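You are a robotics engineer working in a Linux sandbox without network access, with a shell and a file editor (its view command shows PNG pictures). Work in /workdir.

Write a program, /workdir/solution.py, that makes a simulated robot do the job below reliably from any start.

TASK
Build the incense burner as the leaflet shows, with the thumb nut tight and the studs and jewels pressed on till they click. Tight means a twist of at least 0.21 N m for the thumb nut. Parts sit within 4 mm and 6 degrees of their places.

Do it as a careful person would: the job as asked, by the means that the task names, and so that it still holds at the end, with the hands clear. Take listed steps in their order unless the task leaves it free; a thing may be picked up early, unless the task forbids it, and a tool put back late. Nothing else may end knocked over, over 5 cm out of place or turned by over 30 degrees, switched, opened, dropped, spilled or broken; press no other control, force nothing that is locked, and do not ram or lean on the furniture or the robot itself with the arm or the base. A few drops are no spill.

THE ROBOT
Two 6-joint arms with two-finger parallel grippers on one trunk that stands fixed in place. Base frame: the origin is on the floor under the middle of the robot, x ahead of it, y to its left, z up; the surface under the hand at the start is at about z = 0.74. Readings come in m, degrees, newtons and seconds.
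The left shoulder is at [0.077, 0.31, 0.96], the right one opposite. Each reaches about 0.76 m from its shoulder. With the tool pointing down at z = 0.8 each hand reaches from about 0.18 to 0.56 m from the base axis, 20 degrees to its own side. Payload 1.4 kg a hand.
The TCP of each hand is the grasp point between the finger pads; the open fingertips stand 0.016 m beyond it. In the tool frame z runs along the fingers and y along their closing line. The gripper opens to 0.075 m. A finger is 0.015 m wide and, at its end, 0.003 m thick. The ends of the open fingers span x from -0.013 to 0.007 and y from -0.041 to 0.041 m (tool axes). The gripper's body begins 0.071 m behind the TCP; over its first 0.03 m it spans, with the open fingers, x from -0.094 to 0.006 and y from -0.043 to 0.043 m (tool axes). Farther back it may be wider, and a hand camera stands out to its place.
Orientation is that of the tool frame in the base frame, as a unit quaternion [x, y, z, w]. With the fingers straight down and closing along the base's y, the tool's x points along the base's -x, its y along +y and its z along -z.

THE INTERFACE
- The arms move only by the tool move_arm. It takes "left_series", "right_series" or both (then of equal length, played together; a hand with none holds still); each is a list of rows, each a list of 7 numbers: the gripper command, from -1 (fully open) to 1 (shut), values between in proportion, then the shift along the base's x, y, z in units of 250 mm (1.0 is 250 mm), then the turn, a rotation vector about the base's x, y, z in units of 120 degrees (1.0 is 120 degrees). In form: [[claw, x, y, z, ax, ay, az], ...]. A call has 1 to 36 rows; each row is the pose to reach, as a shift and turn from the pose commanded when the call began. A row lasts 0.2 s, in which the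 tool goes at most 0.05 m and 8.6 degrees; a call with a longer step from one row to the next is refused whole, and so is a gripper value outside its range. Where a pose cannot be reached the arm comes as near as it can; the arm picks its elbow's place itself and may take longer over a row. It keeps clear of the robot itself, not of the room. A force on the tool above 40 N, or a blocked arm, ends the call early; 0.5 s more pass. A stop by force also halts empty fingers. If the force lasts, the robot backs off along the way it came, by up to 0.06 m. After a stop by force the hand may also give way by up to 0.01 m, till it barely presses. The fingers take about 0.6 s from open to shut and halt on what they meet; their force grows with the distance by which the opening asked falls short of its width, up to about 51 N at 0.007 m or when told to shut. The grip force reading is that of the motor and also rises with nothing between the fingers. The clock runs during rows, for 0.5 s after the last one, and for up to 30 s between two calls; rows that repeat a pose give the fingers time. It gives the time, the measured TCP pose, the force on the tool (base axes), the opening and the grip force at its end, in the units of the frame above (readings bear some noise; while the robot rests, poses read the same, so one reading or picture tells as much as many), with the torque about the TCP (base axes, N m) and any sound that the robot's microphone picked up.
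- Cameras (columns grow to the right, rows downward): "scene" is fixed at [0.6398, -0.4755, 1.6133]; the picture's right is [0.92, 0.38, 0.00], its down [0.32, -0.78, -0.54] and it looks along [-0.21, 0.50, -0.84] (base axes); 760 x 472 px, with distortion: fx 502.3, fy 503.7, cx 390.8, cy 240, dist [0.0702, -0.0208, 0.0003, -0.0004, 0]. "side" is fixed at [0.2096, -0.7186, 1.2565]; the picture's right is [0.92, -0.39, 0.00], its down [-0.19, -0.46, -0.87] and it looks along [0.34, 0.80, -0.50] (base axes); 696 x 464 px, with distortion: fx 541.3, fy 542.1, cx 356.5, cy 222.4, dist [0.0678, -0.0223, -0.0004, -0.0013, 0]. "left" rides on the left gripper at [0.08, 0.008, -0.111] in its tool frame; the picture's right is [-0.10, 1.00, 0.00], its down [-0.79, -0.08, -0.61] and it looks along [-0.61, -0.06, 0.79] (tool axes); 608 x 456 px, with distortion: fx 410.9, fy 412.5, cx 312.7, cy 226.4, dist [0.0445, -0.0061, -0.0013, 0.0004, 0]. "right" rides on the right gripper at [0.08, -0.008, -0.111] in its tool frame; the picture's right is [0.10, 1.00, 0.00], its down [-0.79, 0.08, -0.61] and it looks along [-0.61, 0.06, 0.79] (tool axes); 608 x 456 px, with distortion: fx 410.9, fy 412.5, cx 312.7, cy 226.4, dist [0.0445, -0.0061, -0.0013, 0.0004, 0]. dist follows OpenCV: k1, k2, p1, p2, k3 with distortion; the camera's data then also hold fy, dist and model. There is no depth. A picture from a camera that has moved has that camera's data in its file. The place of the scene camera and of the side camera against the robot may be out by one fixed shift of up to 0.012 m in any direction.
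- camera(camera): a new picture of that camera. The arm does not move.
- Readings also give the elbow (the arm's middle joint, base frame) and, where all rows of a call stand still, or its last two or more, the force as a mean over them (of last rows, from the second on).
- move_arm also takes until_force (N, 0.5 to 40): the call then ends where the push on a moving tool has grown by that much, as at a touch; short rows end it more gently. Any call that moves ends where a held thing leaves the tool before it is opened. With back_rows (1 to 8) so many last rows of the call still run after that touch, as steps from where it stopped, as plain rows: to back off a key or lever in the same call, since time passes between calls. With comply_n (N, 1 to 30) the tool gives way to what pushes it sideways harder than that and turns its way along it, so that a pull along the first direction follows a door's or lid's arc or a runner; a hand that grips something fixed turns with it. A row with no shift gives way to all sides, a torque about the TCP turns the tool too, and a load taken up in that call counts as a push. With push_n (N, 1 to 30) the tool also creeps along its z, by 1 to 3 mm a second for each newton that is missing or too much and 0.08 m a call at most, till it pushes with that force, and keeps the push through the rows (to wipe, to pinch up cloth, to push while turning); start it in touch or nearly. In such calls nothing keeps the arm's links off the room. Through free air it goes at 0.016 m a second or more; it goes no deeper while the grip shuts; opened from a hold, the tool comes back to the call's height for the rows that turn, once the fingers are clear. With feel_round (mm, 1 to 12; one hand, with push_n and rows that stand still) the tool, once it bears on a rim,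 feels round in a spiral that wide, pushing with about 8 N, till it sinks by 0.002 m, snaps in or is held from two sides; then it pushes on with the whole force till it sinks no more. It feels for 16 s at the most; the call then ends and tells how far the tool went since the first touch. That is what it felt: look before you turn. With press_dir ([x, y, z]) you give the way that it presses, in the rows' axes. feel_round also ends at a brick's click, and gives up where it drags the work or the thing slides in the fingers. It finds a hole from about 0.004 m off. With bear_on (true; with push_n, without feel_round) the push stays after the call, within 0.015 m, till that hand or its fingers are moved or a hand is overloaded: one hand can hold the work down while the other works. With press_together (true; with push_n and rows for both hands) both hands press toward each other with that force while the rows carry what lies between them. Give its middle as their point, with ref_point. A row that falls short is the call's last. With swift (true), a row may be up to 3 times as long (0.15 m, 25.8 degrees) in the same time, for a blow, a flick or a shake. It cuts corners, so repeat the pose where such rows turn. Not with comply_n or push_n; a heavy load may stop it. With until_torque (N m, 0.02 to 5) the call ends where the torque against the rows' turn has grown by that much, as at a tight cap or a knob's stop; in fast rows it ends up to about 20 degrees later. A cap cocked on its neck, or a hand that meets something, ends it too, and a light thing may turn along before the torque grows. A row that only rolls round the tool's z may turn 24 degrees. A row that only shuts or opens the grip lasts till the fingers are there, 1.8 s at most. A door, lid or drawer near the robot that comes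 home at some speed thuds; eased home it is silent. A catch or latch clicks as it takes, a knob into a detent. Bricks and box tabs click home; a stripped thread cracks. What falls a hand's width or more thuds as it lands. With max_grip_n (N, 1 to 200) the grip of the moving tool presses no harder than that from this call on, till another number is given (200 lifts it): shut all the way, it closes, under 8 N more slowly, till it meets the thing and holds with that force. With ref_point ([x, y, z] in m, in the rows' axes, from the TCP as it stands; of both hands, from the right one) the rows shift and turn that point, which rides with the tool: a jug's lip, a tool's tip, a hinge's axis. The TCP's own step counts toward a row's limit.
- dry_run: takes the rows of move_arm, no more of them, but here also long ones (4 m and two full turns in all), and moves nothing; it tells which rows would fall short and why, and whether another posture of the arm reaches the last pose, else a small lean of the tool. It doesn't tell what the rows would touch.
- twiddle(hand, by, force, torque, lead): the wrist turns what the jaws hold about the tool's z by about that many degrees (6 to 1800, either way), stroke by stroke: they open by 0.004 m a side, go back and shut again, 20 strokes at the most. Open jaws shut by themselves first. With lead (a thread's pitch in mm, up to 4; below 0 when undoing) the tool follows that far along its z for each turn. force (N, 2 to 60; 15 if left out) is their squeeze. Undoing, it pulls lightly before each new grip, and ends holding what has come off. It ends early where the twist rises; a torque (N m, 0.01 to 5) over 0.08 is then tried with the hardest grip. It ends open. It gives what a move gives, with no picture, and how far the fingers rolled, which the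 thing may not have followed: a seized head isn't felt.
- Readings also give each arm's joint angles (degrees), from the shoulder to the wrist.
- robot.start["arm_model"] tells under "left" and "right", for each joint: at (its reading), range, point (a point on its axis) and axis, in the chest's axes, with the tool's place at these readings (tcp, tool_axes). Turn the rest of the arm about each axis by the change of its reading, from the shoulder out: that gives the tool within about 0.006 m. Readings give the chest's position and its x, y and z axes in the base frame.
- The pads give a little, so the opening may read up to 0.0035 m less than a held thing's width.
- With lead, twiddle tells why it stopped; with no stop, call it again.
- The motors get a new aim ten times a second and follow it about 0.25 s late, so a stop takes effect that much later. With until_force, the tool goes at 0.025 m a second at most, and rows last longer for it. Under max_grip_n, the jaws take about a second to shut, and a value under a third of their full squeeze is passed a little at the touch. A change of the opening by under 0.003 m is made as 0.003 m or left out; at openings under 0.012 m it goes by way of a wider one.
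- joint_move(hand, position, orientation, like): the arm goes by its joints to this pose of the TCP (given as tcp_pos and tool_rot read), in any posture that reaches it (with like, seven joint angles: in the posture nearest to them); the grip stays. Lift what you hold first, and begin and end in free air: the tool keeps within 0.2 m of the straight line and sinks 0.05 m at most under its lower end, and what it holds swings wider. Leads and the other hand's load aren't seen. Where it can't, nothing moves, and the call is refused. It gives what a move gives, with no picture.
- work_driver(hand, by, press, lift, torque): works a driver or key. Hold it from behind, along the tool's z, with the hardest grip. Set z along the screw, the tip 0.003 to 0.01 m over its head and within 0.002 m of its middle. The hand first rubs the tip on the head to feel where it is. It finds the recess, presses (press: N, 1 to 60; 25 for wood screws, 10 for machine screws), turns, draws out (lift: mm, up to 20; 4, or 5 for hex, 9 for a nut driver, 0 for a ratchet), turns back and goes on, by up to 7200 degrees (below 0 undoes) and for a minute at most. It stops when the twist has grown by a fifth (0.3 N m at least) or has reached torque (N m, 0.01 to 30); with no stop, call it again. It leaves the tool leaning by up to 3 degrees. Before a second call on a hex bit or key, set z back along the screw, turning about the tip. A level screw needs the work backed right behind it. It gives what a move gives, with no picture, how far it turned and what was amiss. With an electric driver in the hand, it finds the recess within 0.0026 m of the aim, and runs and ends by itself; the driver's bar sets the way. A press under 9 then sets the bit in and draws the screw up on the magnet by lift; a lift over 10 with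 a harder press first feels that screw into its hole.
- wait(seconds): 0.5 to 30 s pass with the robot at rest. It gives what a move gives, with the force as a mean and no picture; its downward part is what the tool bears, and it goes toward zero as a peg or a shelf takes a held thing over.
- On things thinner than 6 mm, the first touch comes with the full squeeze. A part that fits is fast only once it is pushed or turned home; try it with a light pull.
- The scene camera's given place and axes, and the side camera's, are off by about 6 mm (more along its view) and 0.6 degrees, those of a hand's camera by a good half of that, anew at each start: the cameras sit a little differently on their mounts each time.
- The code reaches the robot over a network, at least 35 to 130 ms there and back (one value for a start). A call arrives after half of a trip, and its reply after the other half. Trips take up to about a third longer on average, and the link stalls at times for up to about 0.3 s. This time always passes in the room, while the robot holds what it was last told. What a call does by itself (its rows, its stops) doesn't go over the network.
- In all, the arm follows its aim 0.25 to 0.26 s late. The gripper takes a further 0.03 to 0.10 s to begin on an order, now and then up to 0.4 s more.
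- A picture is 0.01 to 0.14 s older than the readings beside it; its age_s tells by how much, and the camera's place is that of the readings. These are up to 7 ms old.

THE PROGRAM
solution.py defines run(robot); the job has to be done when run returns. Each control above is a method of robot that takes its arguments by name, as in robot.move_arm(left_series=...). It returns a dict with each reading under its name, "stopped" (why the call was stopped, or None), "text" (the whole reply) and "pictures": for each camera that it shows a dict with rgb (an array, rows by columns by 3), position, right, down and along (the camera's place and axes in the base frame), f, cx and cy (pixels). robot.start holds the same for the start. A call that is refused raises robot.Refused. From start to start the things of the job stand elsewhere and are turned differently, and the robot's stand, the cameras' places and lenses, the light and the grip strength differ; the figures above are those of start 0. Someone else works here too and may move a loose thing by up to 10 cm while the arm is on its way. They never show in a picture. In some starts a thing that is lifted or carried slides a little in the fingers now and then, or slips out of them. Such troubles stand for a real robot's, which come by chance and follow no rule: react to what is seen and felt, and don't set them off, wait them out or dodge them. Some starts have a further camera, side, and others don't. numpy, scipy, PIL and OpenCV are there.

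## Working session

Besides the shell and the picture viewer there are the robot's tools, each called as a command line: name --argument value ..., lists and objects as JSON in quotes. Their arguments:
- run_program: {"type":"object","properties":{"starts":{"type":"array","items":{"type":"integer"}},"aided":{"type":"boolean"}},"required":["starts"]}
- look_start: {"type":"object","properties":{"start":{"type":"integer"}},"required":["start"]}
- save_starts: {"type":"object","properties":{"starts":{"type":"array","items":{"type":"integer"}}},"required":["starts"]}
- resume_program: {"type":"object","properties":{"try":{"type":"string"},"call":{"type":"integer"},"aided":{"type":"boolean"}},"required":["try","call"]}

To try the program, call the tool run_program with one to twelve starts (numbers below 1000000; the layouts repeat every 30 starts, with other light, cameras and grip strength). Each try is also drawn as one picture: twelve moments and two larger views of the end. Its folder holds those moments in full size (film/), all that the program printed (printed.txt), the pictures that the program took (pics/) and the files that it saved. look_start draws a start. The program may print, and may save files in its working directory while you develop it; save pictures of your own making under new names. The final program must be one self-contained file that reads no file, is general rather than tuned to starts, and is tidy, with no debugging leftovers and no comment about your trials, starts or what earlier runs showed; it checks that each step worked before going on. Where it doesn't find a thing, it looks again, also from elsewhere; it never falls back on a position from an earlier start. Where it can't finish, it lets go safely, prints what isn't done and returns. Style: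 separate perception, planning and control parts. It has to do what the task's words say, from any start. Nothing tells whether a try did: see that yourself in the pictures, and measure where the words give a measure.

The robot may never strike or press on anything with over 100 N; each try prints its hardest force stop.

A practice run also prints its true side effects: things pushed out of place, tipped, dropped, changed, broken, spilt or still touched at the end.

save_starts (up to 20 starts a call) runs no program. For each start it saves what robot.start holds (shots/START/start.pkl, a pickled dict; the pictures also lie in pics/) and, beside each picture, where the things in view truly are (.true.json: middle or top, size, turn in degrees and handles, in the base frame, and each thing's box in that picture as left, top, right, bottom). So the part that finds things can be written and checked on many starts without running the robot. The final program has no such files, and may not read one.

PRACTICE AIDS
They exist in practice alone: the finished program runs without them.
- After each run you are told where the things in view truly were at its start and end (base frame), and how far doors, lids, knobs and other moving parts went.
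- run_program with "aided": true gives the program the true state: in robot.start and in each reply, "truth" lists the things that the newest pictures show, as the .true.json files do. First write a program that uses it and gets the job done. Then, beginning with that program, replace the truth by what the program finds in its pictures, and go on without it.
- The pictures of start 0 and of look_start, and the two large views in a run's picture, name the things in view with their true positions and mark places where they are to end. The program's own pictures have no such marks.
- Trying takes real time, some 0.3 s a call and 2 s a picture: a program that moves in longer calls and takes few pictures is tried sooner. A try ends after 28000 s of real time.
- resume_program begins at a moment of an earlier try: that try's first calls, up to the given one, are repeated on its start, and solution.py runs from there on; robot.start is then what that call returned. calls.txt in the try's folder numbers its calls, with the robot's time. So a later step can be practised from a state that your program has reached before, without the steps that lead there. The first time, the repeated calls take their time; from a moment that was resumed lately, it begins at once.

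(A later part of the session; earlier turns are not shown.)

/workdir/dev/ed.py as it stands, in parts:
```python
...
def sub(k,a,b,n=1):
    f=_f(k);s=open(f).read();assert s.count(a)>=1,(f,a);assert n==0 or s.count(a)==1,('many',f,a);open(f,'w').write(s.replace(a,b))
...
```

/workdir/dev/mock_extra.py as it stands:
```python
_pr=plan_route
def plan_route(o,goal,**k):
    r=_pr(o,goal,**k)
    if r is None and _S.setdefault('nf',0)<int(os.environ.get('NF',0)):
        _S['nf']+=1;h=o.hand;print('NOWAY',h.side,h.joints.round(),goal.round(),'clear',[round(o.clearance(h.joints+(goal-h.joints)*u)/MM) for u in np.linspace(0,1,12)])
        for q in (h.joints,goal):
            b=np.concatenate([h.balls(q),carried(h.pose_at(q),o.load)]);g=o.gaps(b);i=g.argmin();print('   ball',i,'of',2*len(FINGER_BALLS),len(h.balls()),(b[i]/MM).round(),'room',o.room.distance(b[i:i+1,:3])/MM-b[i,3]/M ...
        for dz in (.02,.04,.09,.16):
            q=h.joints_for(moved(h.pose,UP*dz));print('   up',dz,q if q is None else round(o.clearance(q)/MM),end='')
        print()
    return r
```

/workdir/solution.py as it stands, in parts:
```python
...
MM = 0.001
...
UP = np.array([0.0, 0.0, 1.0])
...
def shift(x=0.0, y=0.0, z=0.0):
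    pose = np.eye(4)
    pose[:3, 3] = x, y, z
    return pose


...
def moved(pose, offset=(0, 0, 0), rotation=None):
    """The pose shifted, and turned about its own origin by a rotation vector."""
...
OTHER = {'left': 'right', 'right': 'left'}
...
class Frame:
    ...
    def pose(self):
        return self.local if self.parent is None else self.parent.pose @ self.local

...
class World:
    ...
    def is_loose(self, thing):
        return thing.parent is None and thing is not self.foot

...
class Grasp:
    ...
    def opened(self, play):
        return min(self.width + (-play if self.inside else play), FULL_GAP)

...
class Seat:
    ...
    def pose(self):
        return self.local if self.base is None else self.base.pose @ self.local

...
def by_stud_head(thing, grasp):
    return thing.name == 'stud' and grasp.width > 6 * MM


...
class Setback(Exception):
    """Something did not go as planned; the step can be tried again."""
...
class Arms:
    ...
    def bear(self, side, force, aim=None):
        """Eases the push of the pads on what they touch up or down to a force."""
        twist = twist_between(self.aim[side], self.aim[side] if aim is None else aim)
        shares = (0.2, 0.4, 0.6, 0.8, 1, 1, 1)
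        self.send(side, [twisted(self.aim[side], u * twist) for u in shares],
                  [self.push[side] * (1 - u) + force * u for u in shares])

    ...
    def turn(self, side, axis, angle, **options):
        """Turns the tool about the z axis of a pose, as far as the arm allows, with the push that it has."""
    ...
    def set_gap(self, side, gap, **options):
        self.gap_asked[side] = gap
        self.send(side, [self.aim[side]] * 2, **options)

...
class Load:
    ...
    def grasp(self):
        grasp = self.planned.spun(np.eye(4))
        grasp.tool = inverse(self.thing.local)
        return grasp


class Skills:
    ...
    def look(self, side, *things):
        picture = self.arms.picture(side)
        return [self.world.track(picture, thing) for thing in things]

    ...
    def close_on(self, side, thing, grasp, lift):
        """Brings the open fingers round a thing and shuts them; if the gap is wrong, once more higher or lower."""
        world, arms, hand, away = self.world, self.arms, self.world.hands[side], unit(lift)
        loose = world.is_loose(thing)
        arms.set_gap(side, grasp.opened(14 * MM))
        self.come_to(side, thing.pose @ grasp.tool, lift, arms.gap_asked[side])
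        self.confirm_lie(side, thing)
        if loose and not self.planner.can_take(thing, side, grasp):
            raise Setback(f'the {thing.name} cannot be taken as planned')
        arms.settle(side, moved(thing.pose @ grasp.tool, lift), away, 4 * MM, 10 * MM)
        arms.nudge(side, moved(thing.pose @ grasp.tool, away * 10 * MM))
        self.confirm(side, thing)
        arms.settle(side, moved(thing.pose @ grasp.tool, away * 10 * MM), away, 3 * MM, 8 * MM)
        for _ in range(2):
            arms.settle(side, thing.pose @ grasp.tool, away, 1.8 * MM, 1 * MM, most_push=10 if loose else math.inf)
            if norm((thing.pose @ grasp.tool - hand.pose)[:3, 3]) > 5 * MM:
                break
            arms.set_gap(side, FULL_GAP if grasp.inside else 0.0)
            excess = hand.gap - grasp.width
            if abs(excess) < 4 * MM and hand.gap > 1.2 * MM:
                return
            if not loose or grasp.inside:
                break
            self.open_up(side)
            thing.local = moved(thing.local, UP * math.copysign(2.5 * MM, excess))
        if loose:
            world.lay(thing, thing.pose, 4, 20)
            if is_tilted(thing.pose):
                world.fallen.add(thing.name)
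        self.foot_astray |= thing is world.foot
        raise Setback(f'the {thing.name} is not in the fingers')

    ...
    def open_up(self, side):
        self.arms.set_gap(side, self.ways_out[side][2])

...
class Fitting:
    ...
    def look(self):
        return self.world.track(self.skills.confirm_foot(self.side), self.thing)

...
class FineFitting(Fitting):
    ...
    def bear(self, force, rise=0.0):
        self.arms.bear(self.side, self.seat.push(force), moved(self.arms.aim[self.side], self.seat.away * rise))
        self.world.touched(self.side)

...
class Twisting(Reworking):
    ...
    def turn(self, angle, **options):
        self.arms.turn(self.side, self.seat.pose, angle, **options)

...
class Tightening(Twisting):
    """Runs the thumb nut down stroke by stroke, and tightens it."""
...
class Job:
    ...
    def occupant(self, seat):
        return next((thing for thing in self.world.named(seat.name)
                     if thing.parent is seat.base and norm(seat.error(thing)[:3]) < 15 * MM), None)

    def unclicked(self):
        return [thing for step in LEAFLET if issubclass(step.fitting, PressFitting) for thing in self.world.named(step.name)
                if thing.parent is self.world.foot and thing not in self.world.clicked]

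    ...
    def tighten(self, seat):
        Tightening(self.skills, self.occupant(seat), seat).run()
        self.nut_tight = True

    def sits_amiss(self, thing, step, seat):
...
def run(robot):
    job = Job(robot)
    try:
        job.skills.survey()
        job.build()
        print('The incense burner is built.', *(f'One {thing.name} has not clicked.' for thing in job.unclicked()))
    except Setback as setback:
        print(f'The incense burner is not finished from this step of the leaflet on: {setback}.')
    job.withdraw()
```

```bash
cd /workdir && cat src/m_fitting.py
```

```text
# =============================================================================
# Control: fitting a part on its seat
# =============================================================================


class Fitting:
    """Sets a held part on its seat: aims by eye, feels for the way in, and lowers it."""

    ATTEMPTS = 7
    TRIES_PER_GRIP = 1
    AIM = 0.6 * MM
    rest_height = 0.0

    def __init__(self, skills, side, seat, setting):
        self.skills, self.side, self.seat, self.setting = skills, side, seat, setting
        self.world, self.arms = skills.world, skills.arms
        self.load = skills.loads[side]
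        self.thing = self.load.thing

    def tool_at(self, height, beside=(0, 0)):
        return self.seat.pose @ shift(*beside, height) @ self.setting.spin @ self.load.grasp.tool

    @property
    def height(self):
        return self.seat.error(self.thing)[2]

    def look(self):
        return self.world.track(self.skills.confirm_foot(self.side), self.thing)

    def hover(self, above_gate, tolerance, beside=(0, 0)):
        self.arms.settle(self.side, self.tool_at(self.seat.gate + above_gate, beside), self.seat.away, tolerance, 1.8 * MM)

    def sink(self, depth):
        self.arms.glide(self.side, moved(self.arms.aim[self.side], -self.seat.away * depth), 4)
        self.world.touched(self.side)

    def touch_down(self):
        self.sink(9 * MM)

    def bear_down(self):
        self.sink(9 * MM)

    def lift_off(self):
        self.sink(-18 * MM)

    def rub(self, width, rows=24):
        """Swings the aim across the seat's axis, ever wider and in ever new directions."""
        aim, first = self.arms.aim[self.side], self.skills.planner.random.uniform(0, 360)
        swings = [(self.seat.pose @ turn_z(first + 17 * row))[:3, 0] * width * (0.4 + 0.6 * row / rows)
                  * math.sin(row * math.pi / 2) for row in range(1, rows + 1)]
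        self.arms.send(self.side, [moved(aim, swing) for swing in swings])

    def bears_on_gate(self):
        """Books that the part rests beside its way in, which tells how deep it lies in the fingers."""
        self.world.doubt_hold(self.thing)
        self.world.rests_at(self.thing, self.seat.base, self.seat.local @ shift(z=self.seat.gate))

    def is_in(self):
        return self.height < self.seat.gate - min(5 * MM, 0.3 * self.seat.gate)

    def enter(self):
        """Tries where the way in is seen, and then round about that place."""
        for attempt in range(self.ATTEMPTS):
            self.hover(5 * MM, 2.5 * MM)
            self.look()
            self.hover(3 * MM, self.AIM, turn_z(144 * attempt)[:2, 0] * 1.3 * MM * (attempt > 1))
            self.touch_down()
            if not self.is_in():
                self.rub((4 + attempt % 3) * MM)
            self.bear_down()
            self.look()
            if self.is_in():
                return
            self.bears_on_gate()
            self.lift_off()
        raise Setback(f'the {self.thing.name} does not find its way in')

    def drive_home(self):
        if self.height > 12 * MM:
            self.arms.nudge(self.side, self.tool_at(6 * MM))
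            self.world.touched(self.side)
            self.look()
        for attempt in range(4):
            if self.height > 0.8 * MM:
                self.arms.nudge(self.side, self.tool_at(-3 * MM))
                self.world.touched(self.side)
                self.look()
            if self.height < (2.5 + attempt) * MM:
                return
            self.rub(4 * MM, 12)
        raise Setback(f'the {self.thing.name} does not go down')

    def book_rest(self):
        """Takes the part to have dropped square onto its seat from where it was let go."""
        seat, thing = self.seat, self.thing
        error = seat.error(thing)
        x, y = np.clip(error[:2], -seat.play, seat.play)
        rest = thing.shape.alike(seat.local @ shift(x, y, self.rest_height) @ turn_z(math.degrees(error[5])), thing.local)
        across = min(0.7 * seat.play / MM, 2.2)
        sigmas = spread([across, across, 0.4 + 0.25 * self.rest_height / MM], [0.4, 0.4, 2.5])
        self.world.belief.reset(thing, seat.base, rest, np.diag(sigmas ** 2))

    def run(self):
        self.skills.park(OTHER[self.side])
        self.skills.come_to(self.side, self.setting.tool, self.setting.lift, self.load.grasp.opened(8 * MM))
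        self.look()
        self.load.tries += 1
        self.enter()
        self.drive_home()
        self.skills.let_go(self.side, self.seat.base)
        self.book_rest()
        self.world.touched(self.side)
        self.skills.back_off(self.side)
        self.skills.inspect(self.side, self.thing)


class Placing(Fitting):
    """For parts that lie loose in their seats: centres them by eye just over it, and lets go without pressing."""

    def enter(self):
        self.hover(5 * MM, 2 * MM)
        self.look()

    def drive_home(self):
        for _ in range(3):
            self.arms.settle(self.side, self.tool_at(2 * MM), UP, self.AIM, 1.2 * MM)
            self.look()
            if self.height < 4 * MM and norm(self.seat.error(self.thing)[:2]) < 1.2 * MM:
                self.skills.open_up(self.side)
                return
        self.world.touched(self.side)
        raise Setback(f'the {self.thing.name} does not get to the middle of its seat')


class FineFitting(Fitting):
    """For small parts, which are brought down with a measured push."""

    LEAST_DEPTH = 1.7 * MM

    @property
    def aside(self):
        return norm(self.seat.error(self.thing)[:2])

    def bear(self, force, rise=0.0):
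        self.arms.bear(self.side, self.seat.push(force), moved(self.arms.aim[self.side], self.seat.away * rise))
        self.world.touched(self.side)

    def touch_down(self):
        self.sink(8 * MM)
        self.bear(3, 4 * MM)

    def bear_down(self):
        self.bear(7, -2 * MM)

    def lift_off(self):
        self.bear(0)
        self.sink(-9 * MM)

    def is_in(self):
        return -3 * MM < self.height < self.seat.gate - self.LEAST_DEPTH and self.aside < 5.5 * MM

    def bears_on_gate(self):
        if self.aside < 8.5 * MM and abs(self.height - self.seat.gate) < 5 * MM:
            super().bears_on_gate()

    def feel_depth(self):
        """Touches down beside the way in, to learn how deep the part lies in the fingers."""
        self.hover(3 * MM, 1.2 * MM, (0, -5.5 * MM))
        self.touch_down()
        self.look()
        if abs(self.height - self.seat.gate) > 5 * MM:
            raise Setback(f'the {self.thing.name} has shifted in the fingers')
        self.bears_on_gate()
        self.lift_off()


class PressFitting(FineFitting):
    """Presses a part on till it clicks."""

    def is_in(self):
        return self.thing in self.world.clicked or super().is_in()

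    def drive_home(self):
        """A part that has not clicked, or has slipped out of the fingers, may still stand part way on."""
        entered = self.height
        self.skills.press(self.side, self.thing, self.seat)
        if self.thing in self.world.clicked:
            return
        if self.skills.has_slipped(self.side):
            self.rest_height = max(0.0, entered)
        elif self.look() and self.is_in() and self.aside < 2.5 * MM:
            self.rest_height = max(0.0, self.height)
        else:
            raise Setback(f'the {self.thing.name} has missed its seat')


class JewelFitting(PressFitting):
    """A jewel's bore drops well over its peg; one that is only a little lower hangs on the peg's edge."""

    LEAST_DEPTH = 3.1 * MM


class StudFitting(PressFitting):
    """A stud has come through two hands, so its place in the fingers is less sure, and a new grip is dear."""

    TRIES_PER_GRIP = 3

    def enter(self):
        self.feel_depth()
        super().enter()


class ScrewFitting(FineFitting):
    """Sets the thumb nut on the rod and turns it until the thread has it."""

    LEAST_DEPTH = 3.7 * MM
    rest_height = 5.5 * MM

    def enter(self):
        self.arms.turn(self.side, self.seat.pose, Tightening.HALF_STROKE)
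        self.setting.spin = SHAPES['nut'].alike(np.eye(4), inverse(self.seat.pose) @ self.thing.pose)
        self.look()
        self.feel_depth()
        super().enter()

    def drive_home(self):
        with contextlib.suppress(Setback):
            self.arms.turn(self.side, self.seat.pose, -2 * Tightening.HALF_STROKE)
        self.bear(0)


class Reworking:
    """Takes hold of a part that sits on the work already."""

    def __init__(self, skills, thing, seat):
        self.skills, self.world, self.arms, self.thing, self.seat = skills, skills.world, skills.arms, thing, seat
        planner = skills.planner
        self.station = cheapest(
            planner.station(planner.obstacles(side, [thing]), seat, grasp, 10 * MM).then(grasp.cost, side=side, grasp=grasp)
            for side in SIDES for grasp in GRASPS[thing.name] if grasp.seats)
        if not self.station:
            raise Setback(f'no hand reaches the {thing.name}')
        self.side, self.grasp = self.station.side, self.station.grasp
        self.hand = self.world.hands[self.side]
        skills.park(OTHER[self.side])

    @property
    def hold(self):
        spin = self.thing.shape.alike(np.eye(4), inverse(self.thing.pose) @ self.seat.pose @ self.station.spin)
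        return self.side, self.thing, self.grasp.spun(spin), self.station.lift


class Lifting(Reworking):
    """Takes a part that sits amiss off its seat again."""

    def run(self):
        self.skills.take(*self.hold)
        self.skills.back_off(self.side)


class Pressing(Reworking):
    """Presses home a stud or a jewel that has not clicked, or has come undone again."""

    def run(self):
        skills, sinking = self.skills, np.append(self.seat.local[:3, 2] * self.seat.error(self.thing)[2], np.zeros(3))
        skills.inspect(self.side, self.thing)
        skills.park(OTHER[self.side])
        skills.close_on(*self.hold)
        skills.press(self.side, self.thing, self.seat)
        self.world.belief.loosen(self.thing, np.outer(sinking, sinking) / 4)
        skills.back_off(self.side)


class Twisting(Reworking):
    """Turns a part that sits on the rod, bearing on it so that the foot does not turn along."""

    def bear(self, force):
        self.arms.bear(self.side, self.seat.push(force))

    def turn(self, angle, **options):
        self.arms.turn(self.side, self.seat.pose, angle, **options)

    def look(self):
        self.world.touched(self.side)
        for thing in self.world.landmarks():
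            self.world.belief.loosen(thing, sliding(0, 2.5))
        return self.skills.confirm_foot(self.side)


class Tightening(Twisting):
    """Runs the thumb nut down stroke by stroke, and tightens it."""

    HALF_STROKE = 90
    STROKES = 22
    TOUCHING_TWIST, FINAL_TWIST = 0.12, 0.44
    LIGHT_PUSH = 6.0

    @property
    def twist(self):
        return self.arms.reply[f'{self.side}_wrist_torque'][2]

    def grip(self):
        """Winds the open hand back and takes hold of the nut."""
        nut = self.thing
        self.turn(self.HALF_STROKE + self.hand.joints[5])
        self.world.belief.loosen(nut, np.diag(spread([0, 0, 0.6], 0) ** 2))
        self.world.track(self.look(), nut)
        upright = self.seat.pose @ shift(z=self.seat.error(nut)[2])
        tool = nut.shape.alike(upright, self.hand.pose @ inverse(self.grasp.tool)) @ self.grasp.tool
        self.arms.settle(self.side, tool, UP, 1.5 * MM, 1.8 * MM)
        self.arms.set_gap(self.side, 0.0)
        if abs(self.hand.gap - self.grasp.width) > 4 * MM:
            raise Setback('the nut is not in the fingers')

    def quick_stroke(self):
        """Tells whether the nut has met the washer."""
        self.bear(self.LIGHT_PUSH)
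        try:
            self.turn(-2 * self.HALF_STROKE, until_torque=self.TOUCHING_TWIST)
        except Setback:
            return True
        self.bear(0)
        return False

    def firm_stroke(self):
        """Turns on in small steps; tells whether the twist has come up to the final one."""
        self.bear(self.seat.force)
        turned = 0.0
        while self.twist < self.FINAL_TWIST and turned < 2 * self.HALF_STROKE:
            step = 3.5 if self.twist > 0.18 else 6.5
            self.turn(-step)
            turned += step
        tight = self.twist >= self.FINAL_TWIST
        self.turn(5)
        self.bear(0)
        return tight

    def run(self):
        arms, side, opened = self.arms, self.side, self.grasp.opened(12 * MM)
        arms.gap_asked[side] = opened
        self.skills.come_to(side, self.station.tool, self.station.lift, opened)
        stages = [self.quick_stroke, self.firm_stroke]
        for _ in range(self.STROKES):
            self.grip()
            if stages[0]():
                del stages[0]
            arms.set_gap(side, opened)
            if not stages:
                self.look()
                self.skills.back_off(side)
                self.look()
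                return
        raise Setback('the nut does not get tight')


class Squaring(Twisting):
    """Turns the capital, which the nut drags round within its play, back into line with the foot."""

    NEAR_ENOUGH = 1.5

    @property
    def askew(self):
        return math.degrees(self.seat.error(self.thing)[5])

    def run(self):
        self.look()
        self.skills.close_on(*self.hold)
        self.bear(self.seat.force)
        self.look()
        step = 0.0
        for _ in range(8):
            if abs(self.askew) > self.NEAR_ENOUGH:
                step = -math.copysign(3, self.askew)
                self.turn(step)
                self.look()
        self.turn(-step)
        self.bear(0)
        self.skills.back_off(self.side)
        self.look()
```

```bash
cd /workdir && cat src/c_parts.py && grep -n "by_stud_head" -r src && grep -n "^GRASPS" -B42 -A32 src/j_plans.py | head -130
```

```text
STUD_SEAT = at_mm(58, 58, 19.7)
JEWEL_SEAT = at_mm(33.4, 0, 30.7) @ turn_y(37)
WINDOW = at_mm(38, 0, 50) @ turn_y(96.3)


def body_rim(inset):
    corners = [(43.5, inset - 43.5, 99.7), (43.5, -33, 99.7), (42.4, -22, 89.6)]
    line = np.array(corners + [(x, -y, z) for x, y, z in corners[::-1]]) - [inset, 0, 0]
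    return line * MM, UP


SHAPES = {shape.name: shape for shape in [
    Shape('foot', [Solid('square', WOOD, [(0, 0), (72, 0), (72, 7), (70, 7), (70, 19.7), (47.7, 19.7), (16, 44), (0, 44)]),
                   rod('square', GREY, 5.9, 44, 143.5), rod('round', GREY, 2.9, 143.5, 164),
                   rod('round', BRASS, 2.2, 0, 5.7, pose=JEWEL_SEAT, fourfold=True)],
          [(circle(2.6, STUD_SEAT), UP)], period=90, coloured=(-1, 40 * MM)),
    Shape('stud', [Solid('round', BRASS, [(0, -9.85), (1.2, -9.85), (2.17, -8.85), (2.17, 0), (0, 0)], crisp=False),
                   Solid('round', BRASS, [(0, 0), (6.9, 0), (6.9, 7.5), (0.3, 11.8), (0, 11.8)])]),
    Shape('jewel', [rod('round', BRASS, 8, 0, 8),
                    Solid('round', RED, [(0, 8), (7.1, 8), (3.9, 12), (0, 12)], crisp=False)]),
    Shape('band', [bored(BRASS, 9, [(14, 0), (18.8, 1.3), (18.8, 8.7), (14, 10)])]),
    Shape('bead', [bored(CREAM, 8.9, [(11.3, 0), (17.5, 3.3), (21.7, 8), (23.8, 12.5), (23.8, 19.5), (21.7, 24),
                                      (17.5, 28.7), (11.3, 32)], 0.4)]),
    Shape('neck', [bored(WOOD, 8.9, [(13, 0), (13, 8), (27.7, 14.7), (27.7, 24)])]),
    Shape('capital', [Solid('square', WOOD, [(6.5, 0), (41.7, 0), (42, 10), (23.4, 10), (23.5, 26), (6.5, 26)])],
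          period=90),
    Shape('washer', [bored(GREY, 3.4, [(12.9, 0), (12.9, 6)])], coloured=(5 * MM, 1)),
    Shape('nut', [Solid('round', GREY, [(3.2, 0), (8.9, 0), (8.9, 6.2), (14.4, 6.2), (14.4, 14.6), (3.2, 14.6)])],
          coloured=(14 * MM, 1)),
    Shape('body', [Solid('square', CREAM, [(24.6, 0), (32.3, 0), (42.4, 89.6), (34.7, 89.6)]),
                   rod('square', CREAM, 3, 89.6, 99, pose=at_mm(39.5, 37, 0), stretch=2, fourfold=True, outlined=False)],
          [body_rim(0), body_rim(7.7), (circle(10.8, WINDOW), WINDOW[:3, 2])], period=90, edges_below=88 * MM),
    Shape('liner', [Solid('square', BRASS, [(0, 0), (25.4, 0), (29.2, 36), (28.2, 36), (24.6, 1.5), (0, 1.5)]),
                    rod('square', BRASS, 7.4, 35, 36, pose=at_mm(36.6, 0, 0), stretch=7.8, fourfold=True)], period=90),
    Shape('grate', [rod('round', GREY, 21, 0, 1.5), rod('round', GREY, 4, 1.5, 9, outlined=False),
                    rod('round', GREY, 6.3, 9, 21)]),
    Shape('lid', [Solid('square', BRASS, [(0, 0), (25.5, 0), (25.5, 6.1), (30.5, 6.1), (30.5, 8.9), (7.9, 30), (0, 30)]),
                  Solid('round', BRASS, [(0, 30), (5, 30), (5, 35.7), (8.7, 36.6), (8.7, 47), (0.5, 52.8), (0, 52.8)])],
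          period=90),
    Shape('strip', [rod('square', CREAM, 15, 0, 12, stretch=65)], period=180),
]}
COUNTS = {name: {'stud': 4, 'jewel': 4, 'band': 2}.get(name, 1) for name in SHAPES}


src/l_skills.py:261:        if by_stud_head(thing, grasp):  # this hand would look along the stud, where one lie is like another
src/l_skills.py:323:        if by_stud_head(load.thing, load.planned):
src/j_plans.py:125:def by_stud_head(thing, grasp):
src/j_plans.py:131:    return abs(angle_between(pose[:3, 2], UP) - 90 if by_stud_head(thing, grasp) else tilt_off(thing.name, pose)) / 6
1-# =============================================================================
2-# Planning: grasps, seats, and ways to bring a part to its seat
3-# =============================================================================
4-
5-HOVER = 35 * MM
6-STRAINED = 6.0  # the cost from which a move is better made another way
7-FINGER_CORNERS = FINGER_OUTLINE[[0, 1, 3]] * [1, 0, 1]
8-
9-
10-class Grasp:
11-    """A way to hold a part: the tool's pose in the part's frame, and the side from which the hand comes."""
12-
13-    def __init__(self, tool, away, width, cost, seats, inside):
14-        self.tool, self.away, self.width, self.cost, self.seats, self.inside = tool, away, width, cost, seats, inside
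15-
16-    def opened(self, play):
17-        return min(self.width + (-play if self.inside else play), FULL_GAP)
18-
19-    def spun(self, spin):
20-        return Grasp(spin @ self.tool, spin[:3, :3] @ self.away, self.width, self.cost, self.seats, self.inside)
21-
22-
23-def grasps(width, floor, tilts, place=np.eye(4), spins=(0,), cost=0.0, seats=True, inside=False):
24-    """Grasps on the z axis of `place`, fingertips at `floor`; `tilts` are the least, the best and the most."""
25-    found = []
26-    for spin, tilt in itertools.product(spins, range(tilts[0], tilts[2] + 1, 5)):
27-        attitude = tool_attitude(spin, tilt) @ shift(*-PAD)
28-        tool = place @ shift(z=floor * MM - apply(attitude, FINGER_CORNERS)[:, 2].min()) @ attitude
29-        found.append(Grasp(tool, place[:3, 2], width * MM, cost + ((tilt - tilts[1]) / 25) ** 2, seats, inside))
30-    return found
31-
32-
33-def all_round(width, height):
34-    """Grasps from every side on the diameter at that height, for a part that has fallen over."""
35-    attitudes = {tilt: tool_attitude(0, tilt) for tilt in range(-165, 195, 5)}
36-    return [Grasp(at_mm(0, 0, height) @ attitude @ shift(*-PAD) @ at_mm(0, 0, -back), -attitude[:3, 2], width * MM,
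37-                  abs(tilt - 15) / 40 + back / 3, False, False) for tilt, attitude in attitudes.items() for back in (0, 3)]
38-
39-
40-BODY_WALL = at_mm(0, 38.5, 89.6) @ turn_x(-6.4)
41:GRASPS = {
42-    'foot': grasps(11.8, 123, (0, 15, 45)) + grasps(5.8, 154, (0, 15, 45), cost=3.0),
43-    'stud': grasps(13.8, 2.7, (15, 25, 35)) + grasps(4.4, 3.8, (-40, 5, 90), turn_y(180), seats=False),
44-    'jewel': grasps(15.8, 2.5, (0, 10, 30)) + grasps(15.8, 2.5, (-25, 10, 50), cost=0.1, seats=False),
45-    'band': grasps(37.6, 2, (-35, -5, 50)),
46-    'bead': grasps(47.6, 9, (-35, -5, 50)),
47-    'neck': grasps(55.4, 11, (-35, -5, 50)),
48-    'capital': grasps(47, 12.5, (-25, 0, 50)),
49-    'washer': grasps(25.8, 1.2, (-25, 0, 50)),
50-    'nut': grasps(28.4, 5.5, (0, 0, 0)) + grasps(28.4, 4, (5, 5, 50), seats=False),
51-    'body': (grasps(7.7, -20, (5, 15, 25), BODY_WALL, (0, 180))
52-             + grasps(7.7, -20, (30, 15, 55), BODY_WALL, (0, 180), seats=False)),
53-    'liner': (grasps(41, 17, (10, 20, 45), inside=True)
54-              + grasps(30.4, -6, (0, 20, 60), at_mm(-38, 0, 35.5), cost=1.0, seats=False)),
55-    'grate': grasps(12.6, 9, (5, 20, 50)),
56-    'lid': grasps(17.4, 34, (0, 15, 55), spins=range(0, 90, 15)),
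57-}
58-RESCUE_GRASPS = {
59-    'stud': all_round(13.8, 3.7), 'jewel': all_round(15.8, 4), 'band': all_round(37.6, 5), 'bead': all_round(47.6, 16),
60-    'neck': all_round(26, 4) + all_round(55.4, 19), 'capital': all_round(47, 18), 'liner': all_round(53, 12),
61-    'nut': all_round(28.4, 10.5) + grasps(17.8, -4.3, (-20, 5, 30), turn_y(180), seats=False),
62-    'body': all_round(67, 10) + grasps(7.7, -14, (55, 15, 70), BODY_WALL, (0, 180), seats=False),
63-    'grate': all_round(12.6, 15) + all_round(42, 1), 'lid': all_round(17.4, 41) + all_round(52, 4),
64-}
65-
66-
67-class Seat:
68-    """Where a part belongs on another thing or, with no base, on the table.
69-
70-    The part is brought to `rise` above it, meets its peg or hole at `gate` above it,
71-    has `play` to either side once it is on, and is pushed on with `force` at the most.
72-    """
73-
```

```bash
cd /workdir && cat src/k_arms.py && cat dev/ed.py && ls runs | tail -20
```

```text
# =============================================================================
# Control: the arms
# =============================================================================


class Setback(Exception):
    """Something did not go as planned; the step can be tried again."""


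class Missing(Setback):
    """A search of the whole table has not turned up a part."""


def eased(count):
    u = np.arange(1, count + 1) / count
    return 0.3 * u + 0.7 * u * u * (3 - 2 * u)


class Arms:
    """Turns true poses into rows for the robot, and books its readings and pictures in the world."""

    ROW_SHIFT, ROW_TURN, ROWS = 0.045, math.radians(8), 18
    SLACK_GRIP, FULL_GRIP = 5, 200

    def __init__(self, robot, world):
        self.robot, self.world = robot, world
        self.read = {}
        self._book(robot.start)
        self.aim, self.commanded = dict(self.read), dict(self.read)
        self.push = {side: np.zeros(3) for side in SIDES}
        self.gap_asked = {side: hand.gap for side, hand in world.hands.items()}

    def _listen(self, reply):
        for line in re.findall(r'heard.*', reply.get('text', '')):
            for sound in re.findall(r'snap|click|pop', line):
                self.world.hear(sound)
        return reply

    def _book(self, reply):
        self.reply = self._listen(reply)
        for side in SIDES:
            self.read[side] = pose_from_reading(reply[f'{side}_tcp_pos'], reply[f'{side}_tool_rot'])
            joints = solve_joints(side, self.read[side], -20)
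            if joints is None:
                joints = joints_from_reading(side, reply[f'{side}_joint angles'])
            self.world.read_arm(side, joints, reply[f'{side}_finger_gap'])

    def _row_share(self, a, b):
        step = twist_between(a, b)
        return max(norm(step[:3]) / self.ROW_SHIFT, norm(step[3:]) / self.ROW_TURN)

    def _spaced(self, pose_at, least=1):
        """Poses along a path given over 0..1, near enough to each other for rows."""
        count = least
        while True:
            poses = [pose_at(u) for u in eased(count)]
            share = max(map(self._row_share, [pose_at(0.0)] + poses, poses))
            if share <= 1:
                return poses
            count = math.ceil(count * share)

    def _toward(self, side, aim, least=1):
        start = self.aim[side]
        twist = twist_between(start, aim)
        return self._spaced(lambda u: twisted(start, u * twist), least)

    def _stages(self, side, aims, pushes):
        """Yields a command for each row, with the aim and the push that it serves."""
        last = self.commanded[side]
        for aim, push in zip(aims, pushes):
            joints = solve_joints(side, aim, -20) if push.any() else None
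            command = aim if joints is None else tool_pose(side, leaning(side, joints, push))
            for share in np.linspace(0, 1, 2 + int(self._row_share(last, command) - 0.01))[1:]:
                yield twisted(last, share * twist_between(last, command)), aim, push
            last = command

    def send(self, side, aims, pushes=None, **options):
        claw = float(np.clip(1 - 2 * self.gap_asked[side] / FULL_GAP, -1, 1))
        stages = list(self._stages(side, aims, pushes or [self.push[side]] * len(aims)))
        for first in range(0, len(stages), self.ROWS):
            chunk = stages[first:first + self.ROWS]
            commands = [self.commanded[side]] + [stage[0] for stage in chunk]
            rows = [[claw] + (twist_between(commands[0], pose) / spread(250, 120)).tolist() for pose in commands[1:]]
            try:
                self._book(self.robot.move_arm(**{f'{side}_series': rows}, **options))
            except self.robot.Refused as refusal:
                raise Setback(f'a move was refused ({refusal})') from refusal
            self.commanded[side], self.aim[side], self.push[side] = chunk[-1]
            if self.reply['stopped']:
                self._start_afresh(side)
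                raise Setback(f'the {side} arm was stopped ({self.reply["stopped"]})')
            for row, short in re.findall(r'row (\d+):.*?short by ([\d.]+) m', self.reply['text'])[-1:]:
                before, missed = commands[int(row) - 1:int(row) + 1]
                back = twist_between(missed, before)
                self.commanded[side] = twisted(missed, back * min(1.0, float(short) / (norm(back[:3]) + 1e-6)))
                _, self.aim[side], self.push[side] = chunk[int(row) - 1]
                raise Setback(f'the {side} arm falls short of its aim')

    def _start_afresh(self, side):
        self.aim[side] = self.commanded[side] = self.read[side]
        self.push[side] = np.zeros(3)

    def _is_held_back(self, side, slack=0.0):
        """Whether the hand is that far off its command and the motors strain accordingly, other than under a load."""
        jacobian = arm_jacobian(side, self.world.hands[side].joints)
        wrench = np.concatenate([self.reply[f'{side}_force'], self.reply[f'{side}_wrist_torque']])
        strain = jacobian[:3] @ (jacobian.T @ wrench / JOINT_STIFFNESS)
        lag = (self.read[side] - self.commanded[side])[:3, 3]
        return norm(lag) > slack and strain @ lag > 0.4 * lag @ lag and strain[2] > -0.6 * norm(strain)

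    def _give_way_if_blocked(self, side, slack):
        if self._is_held_back(side, slack):
            self.relax(side)
            raise Setback(f'the {side} arm is blocked')

    def glide(self, side, aim, rows=1):
        aims = self._toward(side, aim, rows)
        self.send(side, aims + aims[-1:])

    def bear(self, side, force, aim=None):
        """Eases the push of the pads on what they touch up or down to a force."""
        twist = twist_between(self.aim[side], self.aim[side] if aim is None else aim)
        shares = (0.2, 0.4, 0.6, 0.8, 1, 1, 1)
        self.send(side, [twisted(self.aim[side], u * twist) for u in shares],
                  [self.push[side] * (1 - u) + force * u for u in shares])

    def follow(self, side, route):
        """Goes through free air, by way of the postures of a route, making up for the sag under a load."""
        if self._row_share(self.commanded[side], self.read[side]) > 0.25 and not self._is_held_back(side):
            self._start_afresh(side)
        start, aims = self.world.hands[side].joints, []
        for a, b in zip([start] + route, route):
            aims += self._spaced(lambda u: tool_pose(side, a + (b - a) * u), 2)
        self.send(side, aims + aims[-1:], max_grip_n=self.FULL_GRIP)
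        self._give_way_if_blocked(side, 18 * MM)
        if self._row_share(self.commanded[side], self.read[side]) > 1.2:
            self._start_afresh(side)
            raise Setback(f'the {side} arm has not arrived')

    def relax(self, side):
        """Takes the strain off whatever the hand touches."""
        self.glide(side, self.read[side], 2)

    def slacken(self, side):
        """Eases the squeeze till the next route, so that a rounded part does not spring away as it is let go."""
        self.relax(side)
        self.send(side, [self.aim[side]] * 3, max_grip_n=self.SLACK_GRIP)

    def joints_for(self, side, pose):
        joints = self.world.hands[side].joints_for(pose, -2)
        if joints is None:
            raise Setback(f'a pose is out of the {side} arm\'s reach')
        return joints

    def aim_for(self, side, pose, gain=1.0):
        """The present aim, moved by what the tool is off a pose."""
        return twisted(self.aim[side], gain * twist_between(self.read[side], tool_pose(side, self.joints_for(side, pose))))

    def nudge(self, side, pose, gain=1.0):
        aim = self.aim_for(side, pose, gain)
        self.glide(side, aim, 1 + int(norm(aim[:3, 3] - self.aim[side][:3, 3]) / 0.012))
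        self._give_way_if_blocked(side, 60 * MM)

    def settle(self, side, pose, axis, sideways, lengthways, tries=8, most_push=math.inf):
        """Nudges until the tool rests near enough to a pose, across and along an axis, or is blocked."""
        needed = self.aim_for(side, pose)
        for attempt in range(tries):
            error = twist_between(self.world.hands[side].pose, pose)
            along = error[:3] @ axis
            if abs(along) < lengthways and norm(error[:3] - along * axis) < sideways and norm(error[3:]) < 0.02:
                break
            if attempt and norm(self.aim[side][:3, 3] - needed[:3, 3]) > 12 * MM:
                break
            self.nudge(side, pose, 0.75 if attempt else 1.0)
            if attempt and self.reply[f'{side}_force'][2] > most_push:
                self.relax(side)
                break

    def turn(self, side, axis, angle, **options):
        """Turns the tool about the z axis of a pose, as far as the arm allows, with the push that it has."""
        hand, postures = self.world.hands[side], []
        for each in np.linspace(0, angle, 2 + int(abs(angle) / 7)):
            joints = hand.joints_for(axis @ turn_z(each) @ inverse(axis) @ hand.pose, 3)
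            if joints is None and postures:
                break
            postures.append(hand.joints if joints is None else joints)
        lead = twist_between(tool_pose(side, postures[0]), self.aim[side])
        self.send(side, [twisted(tool_pose(side, joints), lead) for joints in postures[1:] + postures[-1:]], **options)

    def set_gap(self, side, gap, **options):
        self.gap_asked[side] = gap
        self.send(side, [self.aim[side]] * 2, **options)

    def picture(self, name, data=None):
        picture = Picture(name, data or self._listen(self.robot.camera(camera=name))['pictures'][name])
        if name in SIDES:
            known = self.world.cameras.get(name)
            mount = known.local if known else inverse(self.read[name]) @ picture.nominal
            picture.mask_fingers(mount, self.world.hands[name].gap)
        return picture


import glob
def _f(k): return glob.glob(f'/workdir/src/{k}*')[0] if len(k)<3 else '/workdir/'+k
def sub(k,a,b,n=1):
    f=_f(k);s=open(f).read();assert s.count(a)>=1,(f,a);assert n==0 or s.count(a)==1,('many',f,a);open(f,'w').write(s.replace(a,b))
def span(k,a,b,new):
    f=_f(k);s=open(f).read();i=s.index(a);j=s.index(b,i+1) if b else len(s);open(f,'w').write(s[:i]+new+s[j:])
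057_start258
057_start272
057_start274
057_start278
057_start308
057_start338
058_start277
058_start279
058_start280
058_start281
058_start282
058_start283
058_start284
058_start285
058_start286
058_start289
058_start290
058_start291
059_start279
060_start279
```

```bash
cd /workdir && grep -n "nut_tight" -r dev/*.py | head; sed -n 120,135p src/j_plans.py; grep -n "def is_loose" -A4 src/h_world.py; grep -n "def hear" -A22 src/h_world.py; grep -n "def seize" -A22 src/h_world.py
```

```text
dev/mock.py:43:    job.__dict__.setdefault('reworks',collections.Counter());job.__dict__.setdefault('hemmed_in',set());job.__dict__.setdefault('doubted',set());job.__dict__.setdefault('latest',None);job.world.__dict__.setdefault('last_seen',{});job.__dict__.setdefault('nut_tight',False);job.skills.__dict__.setdefault('foot_astray',False)
dev/solution_058.py:3002:        self.site, self.nut_tight, self.reworks = None, False, collections.Counter()
dev/solution_058.py:3151:        self.nut_tight = True
dev/solution_058.py:3173:                if not self.nut_tight:
dev/xlib.py:20:        if not hasattr(A,'push'): A.push={s:np.zeros(3) for s in SIDES};A.commanded=dict(A.aim);job.nut_tight=True
            break
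        best = cheapest([best, option.then(extra_cost(option))])
    return best


def by_stud_head(thing, grasp):
    return thing.name == 'stud' and grasp.width > 6 * MM


def lie_cost(thing, grasp, pose):
    """What it costs to let a part go in a pose; a stud that is let go by its head stays put only on its side."""
    return abs(angle_between(pose[:3, 2], UP) - 90 if by_stud_head(thing, grasp) else tilt_off(thing.name, pose)) / 6


def pick_rise(thing):
    return 60 * MM if thing.name == 'foot' else HOVER
74:    def is_loose(self, thing):
75-        return thing.parent is None and thing is not self.foot
76-
77-    def riders(self, frame):
78-        return [thing for thing in self.things if thing.rides_on(frame)]
51:    def hear(self, sound):
52-        """Books a click, or the pop with which it comes undone, for the stud or jewel that is nearest to a hand."""
53-        parts = [thing for thing in self.named('stud') + self.named('jewel')
54-                 if thing.parent is not None and (thing in self.clicked) == (sound == 'pop')]
55-        parts.sort(key=lambda thing: min(norm(thing.middle - hand.pose[:3, 3]) for hand in self.hands.values()))
56-        self.clicked ^= set(parts[:1])
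57-
58-    def add_camera(self, picture, mount=None):
59-        if mount is None:
60-            frame, sigmas = Frame(None, picture.nominal), spread(8, 0.6)
61-        else:
62-            frame, sigmas = Frame(self.hands[picture.name], mount), spread(0.15, 0.03)
63-        self.cameras[picture.name] = self.belief.add(frame, np.diag(sigmas ** 2))
64-
65-    def fixed_cameras(self):
66-        return sorted(set(self.cameras) - set(SIDES))
67-
68-    def named(self, name):
69-        return [thing for thing in self.things if thing.name == name]
70-
71-    def attested(self, name):
72-        return [thing for thing in self.named(name) if thing.evidence > 2 or not self.is_loose(thing)]
73-
256:    def seize(self, thing, hand, tool):
257-        """Takes a thing to be held: the pads centre it and square it up. `tool` is the grasp in its frame."""
258-        self.belief.attach(thing, hand)
259-        pad = shift(*PAD)
260-        squared = np.array([0, 1, 0, 1, 0, 1])
261-        error = twist_between(pad, thing.local @ tool @ pad) * squared
262-        pose = pad @ inverse(twisted(pad, error)) @ thing.local
263-        self.belief.loosen(thing, self.slack(thing, spread([0.4, 5, 0.4], [6, 1.2, 6])))
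264-        to_pad = lever(PAD - thing.local[:3, 3])
265-        self.belief.observe(thing, hand, pose, to_pad.T @ np.diag(squared / spread(0.2, 1) ** 2) @ to_pad)
266-
267-    def doubt_hold(self, thing):
268-        """Allows for a held thing lying nearer to its hand's camera, or farther from it, than was thought."""
269-        sight = np.append(unit((thing.local - self.cameras[thing.parent.side].local)[:3, 3]), np.zeros(3))
270-        give = self.slack(thing, spread([0.6, 0.1, 0.6], [0.5, 1.5, 0.5]))
271-        self.belief.loosen(thing, np.outer(sight, sight) * (2 * MM) ** 2 + give)
272-
273-    @staticmethod
274-    def slack(thing, sigmas):
275-        """Covariance of a held thing that may shift and turn about the pads."""
276-        from_pad = lever(thing.local[:3, 3] - PAD)
277-        return from_pad @ np.diag(sigmas ** 2) @ from_pad.T
278-
```

```bash
cd /workdir && cat > /tmp/e1.py <<'EOF'
from ed import *
sub('l','''        loose = world.is_loose(thing)
        arms.set_gap(side, grasp.opened(14 * MM))''','''        loose, handed = world.is_loose(thing), thing.parent is world.hands[OTHER[side]]
        # A stud that is pinched at the very edge of its head reads only a little thinner, and creeps out of the fingers.
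        most_give = (2.45 + 0.1 * self.planner.unrest if handed and by_stud_head(thing, grasp) else 4) * MM
        arms.set_gap(side, grasp.opened(14 * MM))''')
sub('l','''            if abs(excess) < 4 * MM and hand.gap > 1.2 * MM:
                return
            if not loose or grasp.inside:
                break
            self.open_up(side)
            thing.local = moved(thing.local, UP * math.copysign(2.5 * MM, excess))
''','''            if -most_give < excess < 4 * MM and hand.gap > 1.2 * MM:
                return
            if grasp.inside or not (loose or handed):
                break
            self.open_up(side)
            outward = (away if handed else UP) @ thing.pose[:3, :3]
            thing.local = thing.local @ shift(*outward * math.copysign(2.5 * MM, excess))
''')
sub('l','''if the gap is wrong, once more higher or lower."""''','''if the gap is wrong, once more at another depth."""''')
sub('m','''        """Turns on in small steps; tells whether the twist has come up to the final one."""''','''        """Turns on in small steps; gives the twist if it has come up to the final one."""''')
sub('m','''        tight = self.twist >= self.FINAL_TWIST
        self.turn(5)
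        self.bear(0)
        return tight

    def run(self):
        arms, side, opened''','''        twist = self.twist
        self.turn(5)
        self.bear(0)
        return twist if twist >= self.FINAL_TWIST else None

    def run(self):
        """Gives the twist with which the nut was tightened."""
        arms, side, opened''')
sub('m','''            if stages[0]():
                del stages[0]
''','''            outcome = stages[0]()
            if outcome:
                del stages[0]
''')
sub('m','''                self.look()
                return
        raise Setback('the nut does not get tight')''','''                self.look()
                return outcome
        raise Setback('the nut does not get tight')''')
sub('n','self.site, self.nut_tight, self.reworks = None, False, collections.Counter()','self.site, self.nut_twist, self.reworks = None, None, collections.Counter()')
sub('n','''        Tightening(self.skills, self.occupant(seat), seat).run()
        self.nut_tight = True
''','''        self.nut_twist = Tightening(self.skills, self.occupant(seat), seat).run()
''')
sub('n','if not self.nut_tight:','if self.nut_twist is None:')
sub('n','''        print('The incense burner is built.', *(f'One {thing.name} has not clicked.' for thing in job.unclicked()))
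''','''        print(f'The incense burner is built: {len(job.world.clicked)} studs and jewels have clicked, '
              f'and the wrist read {job.nut_twist:.2f} N m on the nut.',
              *(f'One {thing.name} has not clicked.' for thing in job.unclicked()))
''')
sub('dev/mock.py',"job.__dict__.setdefault('nut_tight',False)","job.__dict__.setdefault('nut_twist',0.45 if job.__dict__.get('nut_tight') else None)")
EOF
PYTHONPATH=dev python /tmp/e1.py && cat src/*.py > solution.py && awk 'length>125' solution.py | head && python -m pyflakes solution.py 2>/dev/null | head; diff dev/solution_058.py solution.py; time python dev/mock.py 'runs/054_start272/cp/0331*' 2>&1 | tail -8 | cut -c1-250
```

```text
2454c2454
<         """Brings the open fingers round a thing and shuts them; if the gap is wrong, once more higher or lower."""
---
>         """Brings the open fingers round a thing and shuts them; if the gap is wrong, once more at another depth."""
2456c2456,2458
<         loose = world.is_loose(thing)
---
>         loose, handed = world.is_loose(thing), thing.parent is world.hands[OTHER[side]]
>         # A stud that is pinched at the very edge of its head reads only a little thinner, and creeps out of the fingers.
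>         most_give = (2.45 + 0.1 * self.planner.unrest if handed and by_stud_head(thing, grasp) else 4) * MM
2472c2474
<             if abs(excess) < 4 * MM and hand.gap > 1.2 * MM:
---
>             if -most_give < excess < 4 * MM and hand.gap > 1.2 * MM:
2474c2476
<             if not loose or grasp.inside:
---
>             if grasp.inside or not (loose or handed):
2477c2479,2480
<             thing.local = moved(thing.local, UP * math.copysign(2.5 * MM, excess))
---
>             outward = (away if handed else UP) @ thing.pose[:3, :3]
>             thing.local = thing.local @ shift(*outward * math.copysign(2.5 * MM, excess))
2897c2900
<         """Turns on in small steps; tells whether the twist has come up to the final one."""
---
>         """Turns on in small steps; gives the twist if it has come up to the final one."""
2904c2907
<         tight = self.twist >= self.FINAL_TWIST
---
>         twist = self.twist
2907c2910
<         return tight
---
>         return twist if twist >= self.FINAL_TWIST else None
2909a2913
>         """Gives the twist with which the nut was tightened."""
2916c2920,2921
<             if stages[0]():
---
>             outcome = stages[0]()
>             if outcome:
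2923c2928
<                 return
---
>                 return outcome
3002c3007
<         self.site, self.nut_tight, self.reworks = None, False, collections.Counter()
---
>         self.site, self.nut_twist, self.reworks = None, None, collections.Counter()
3150,3151c3155
<         Tightening(self.skills, self.occupant(seat), seat).run()
<         self.nut_tight = True
---
>         self.nut_twist = Tightening(self.skills, self.occupant(seat), seat).run()
3173c3177
<                 if not self.nut_tight:
---
>                 if self.nut_twist is None:
3217c3221,3223
<         print('The incense burner is built.', *(f'One {thing.name} has not clicked.' for thing in job.unclicked()))
---
>         print(f'The incense burner is built: {len(job.world.clicked)} studs and jewels have clicked, '
>               f'and the wrist read {job.nut_twist:.2f} N m on the nut.',
>               *(f'One {thing.name} has not clicked.' for thing in job.unclicked()))
054_start272 ok calls 688 cpu 33 moves 19 {}
real	0m34.143s
user	0m33.475s
sys	0m0.200s
```

```bash
cd /workdir && cp solution.py dev/solution_061.py && rm -rf dev/src_061 && cp -r src dev/src_061
```

```text
(no output)
```

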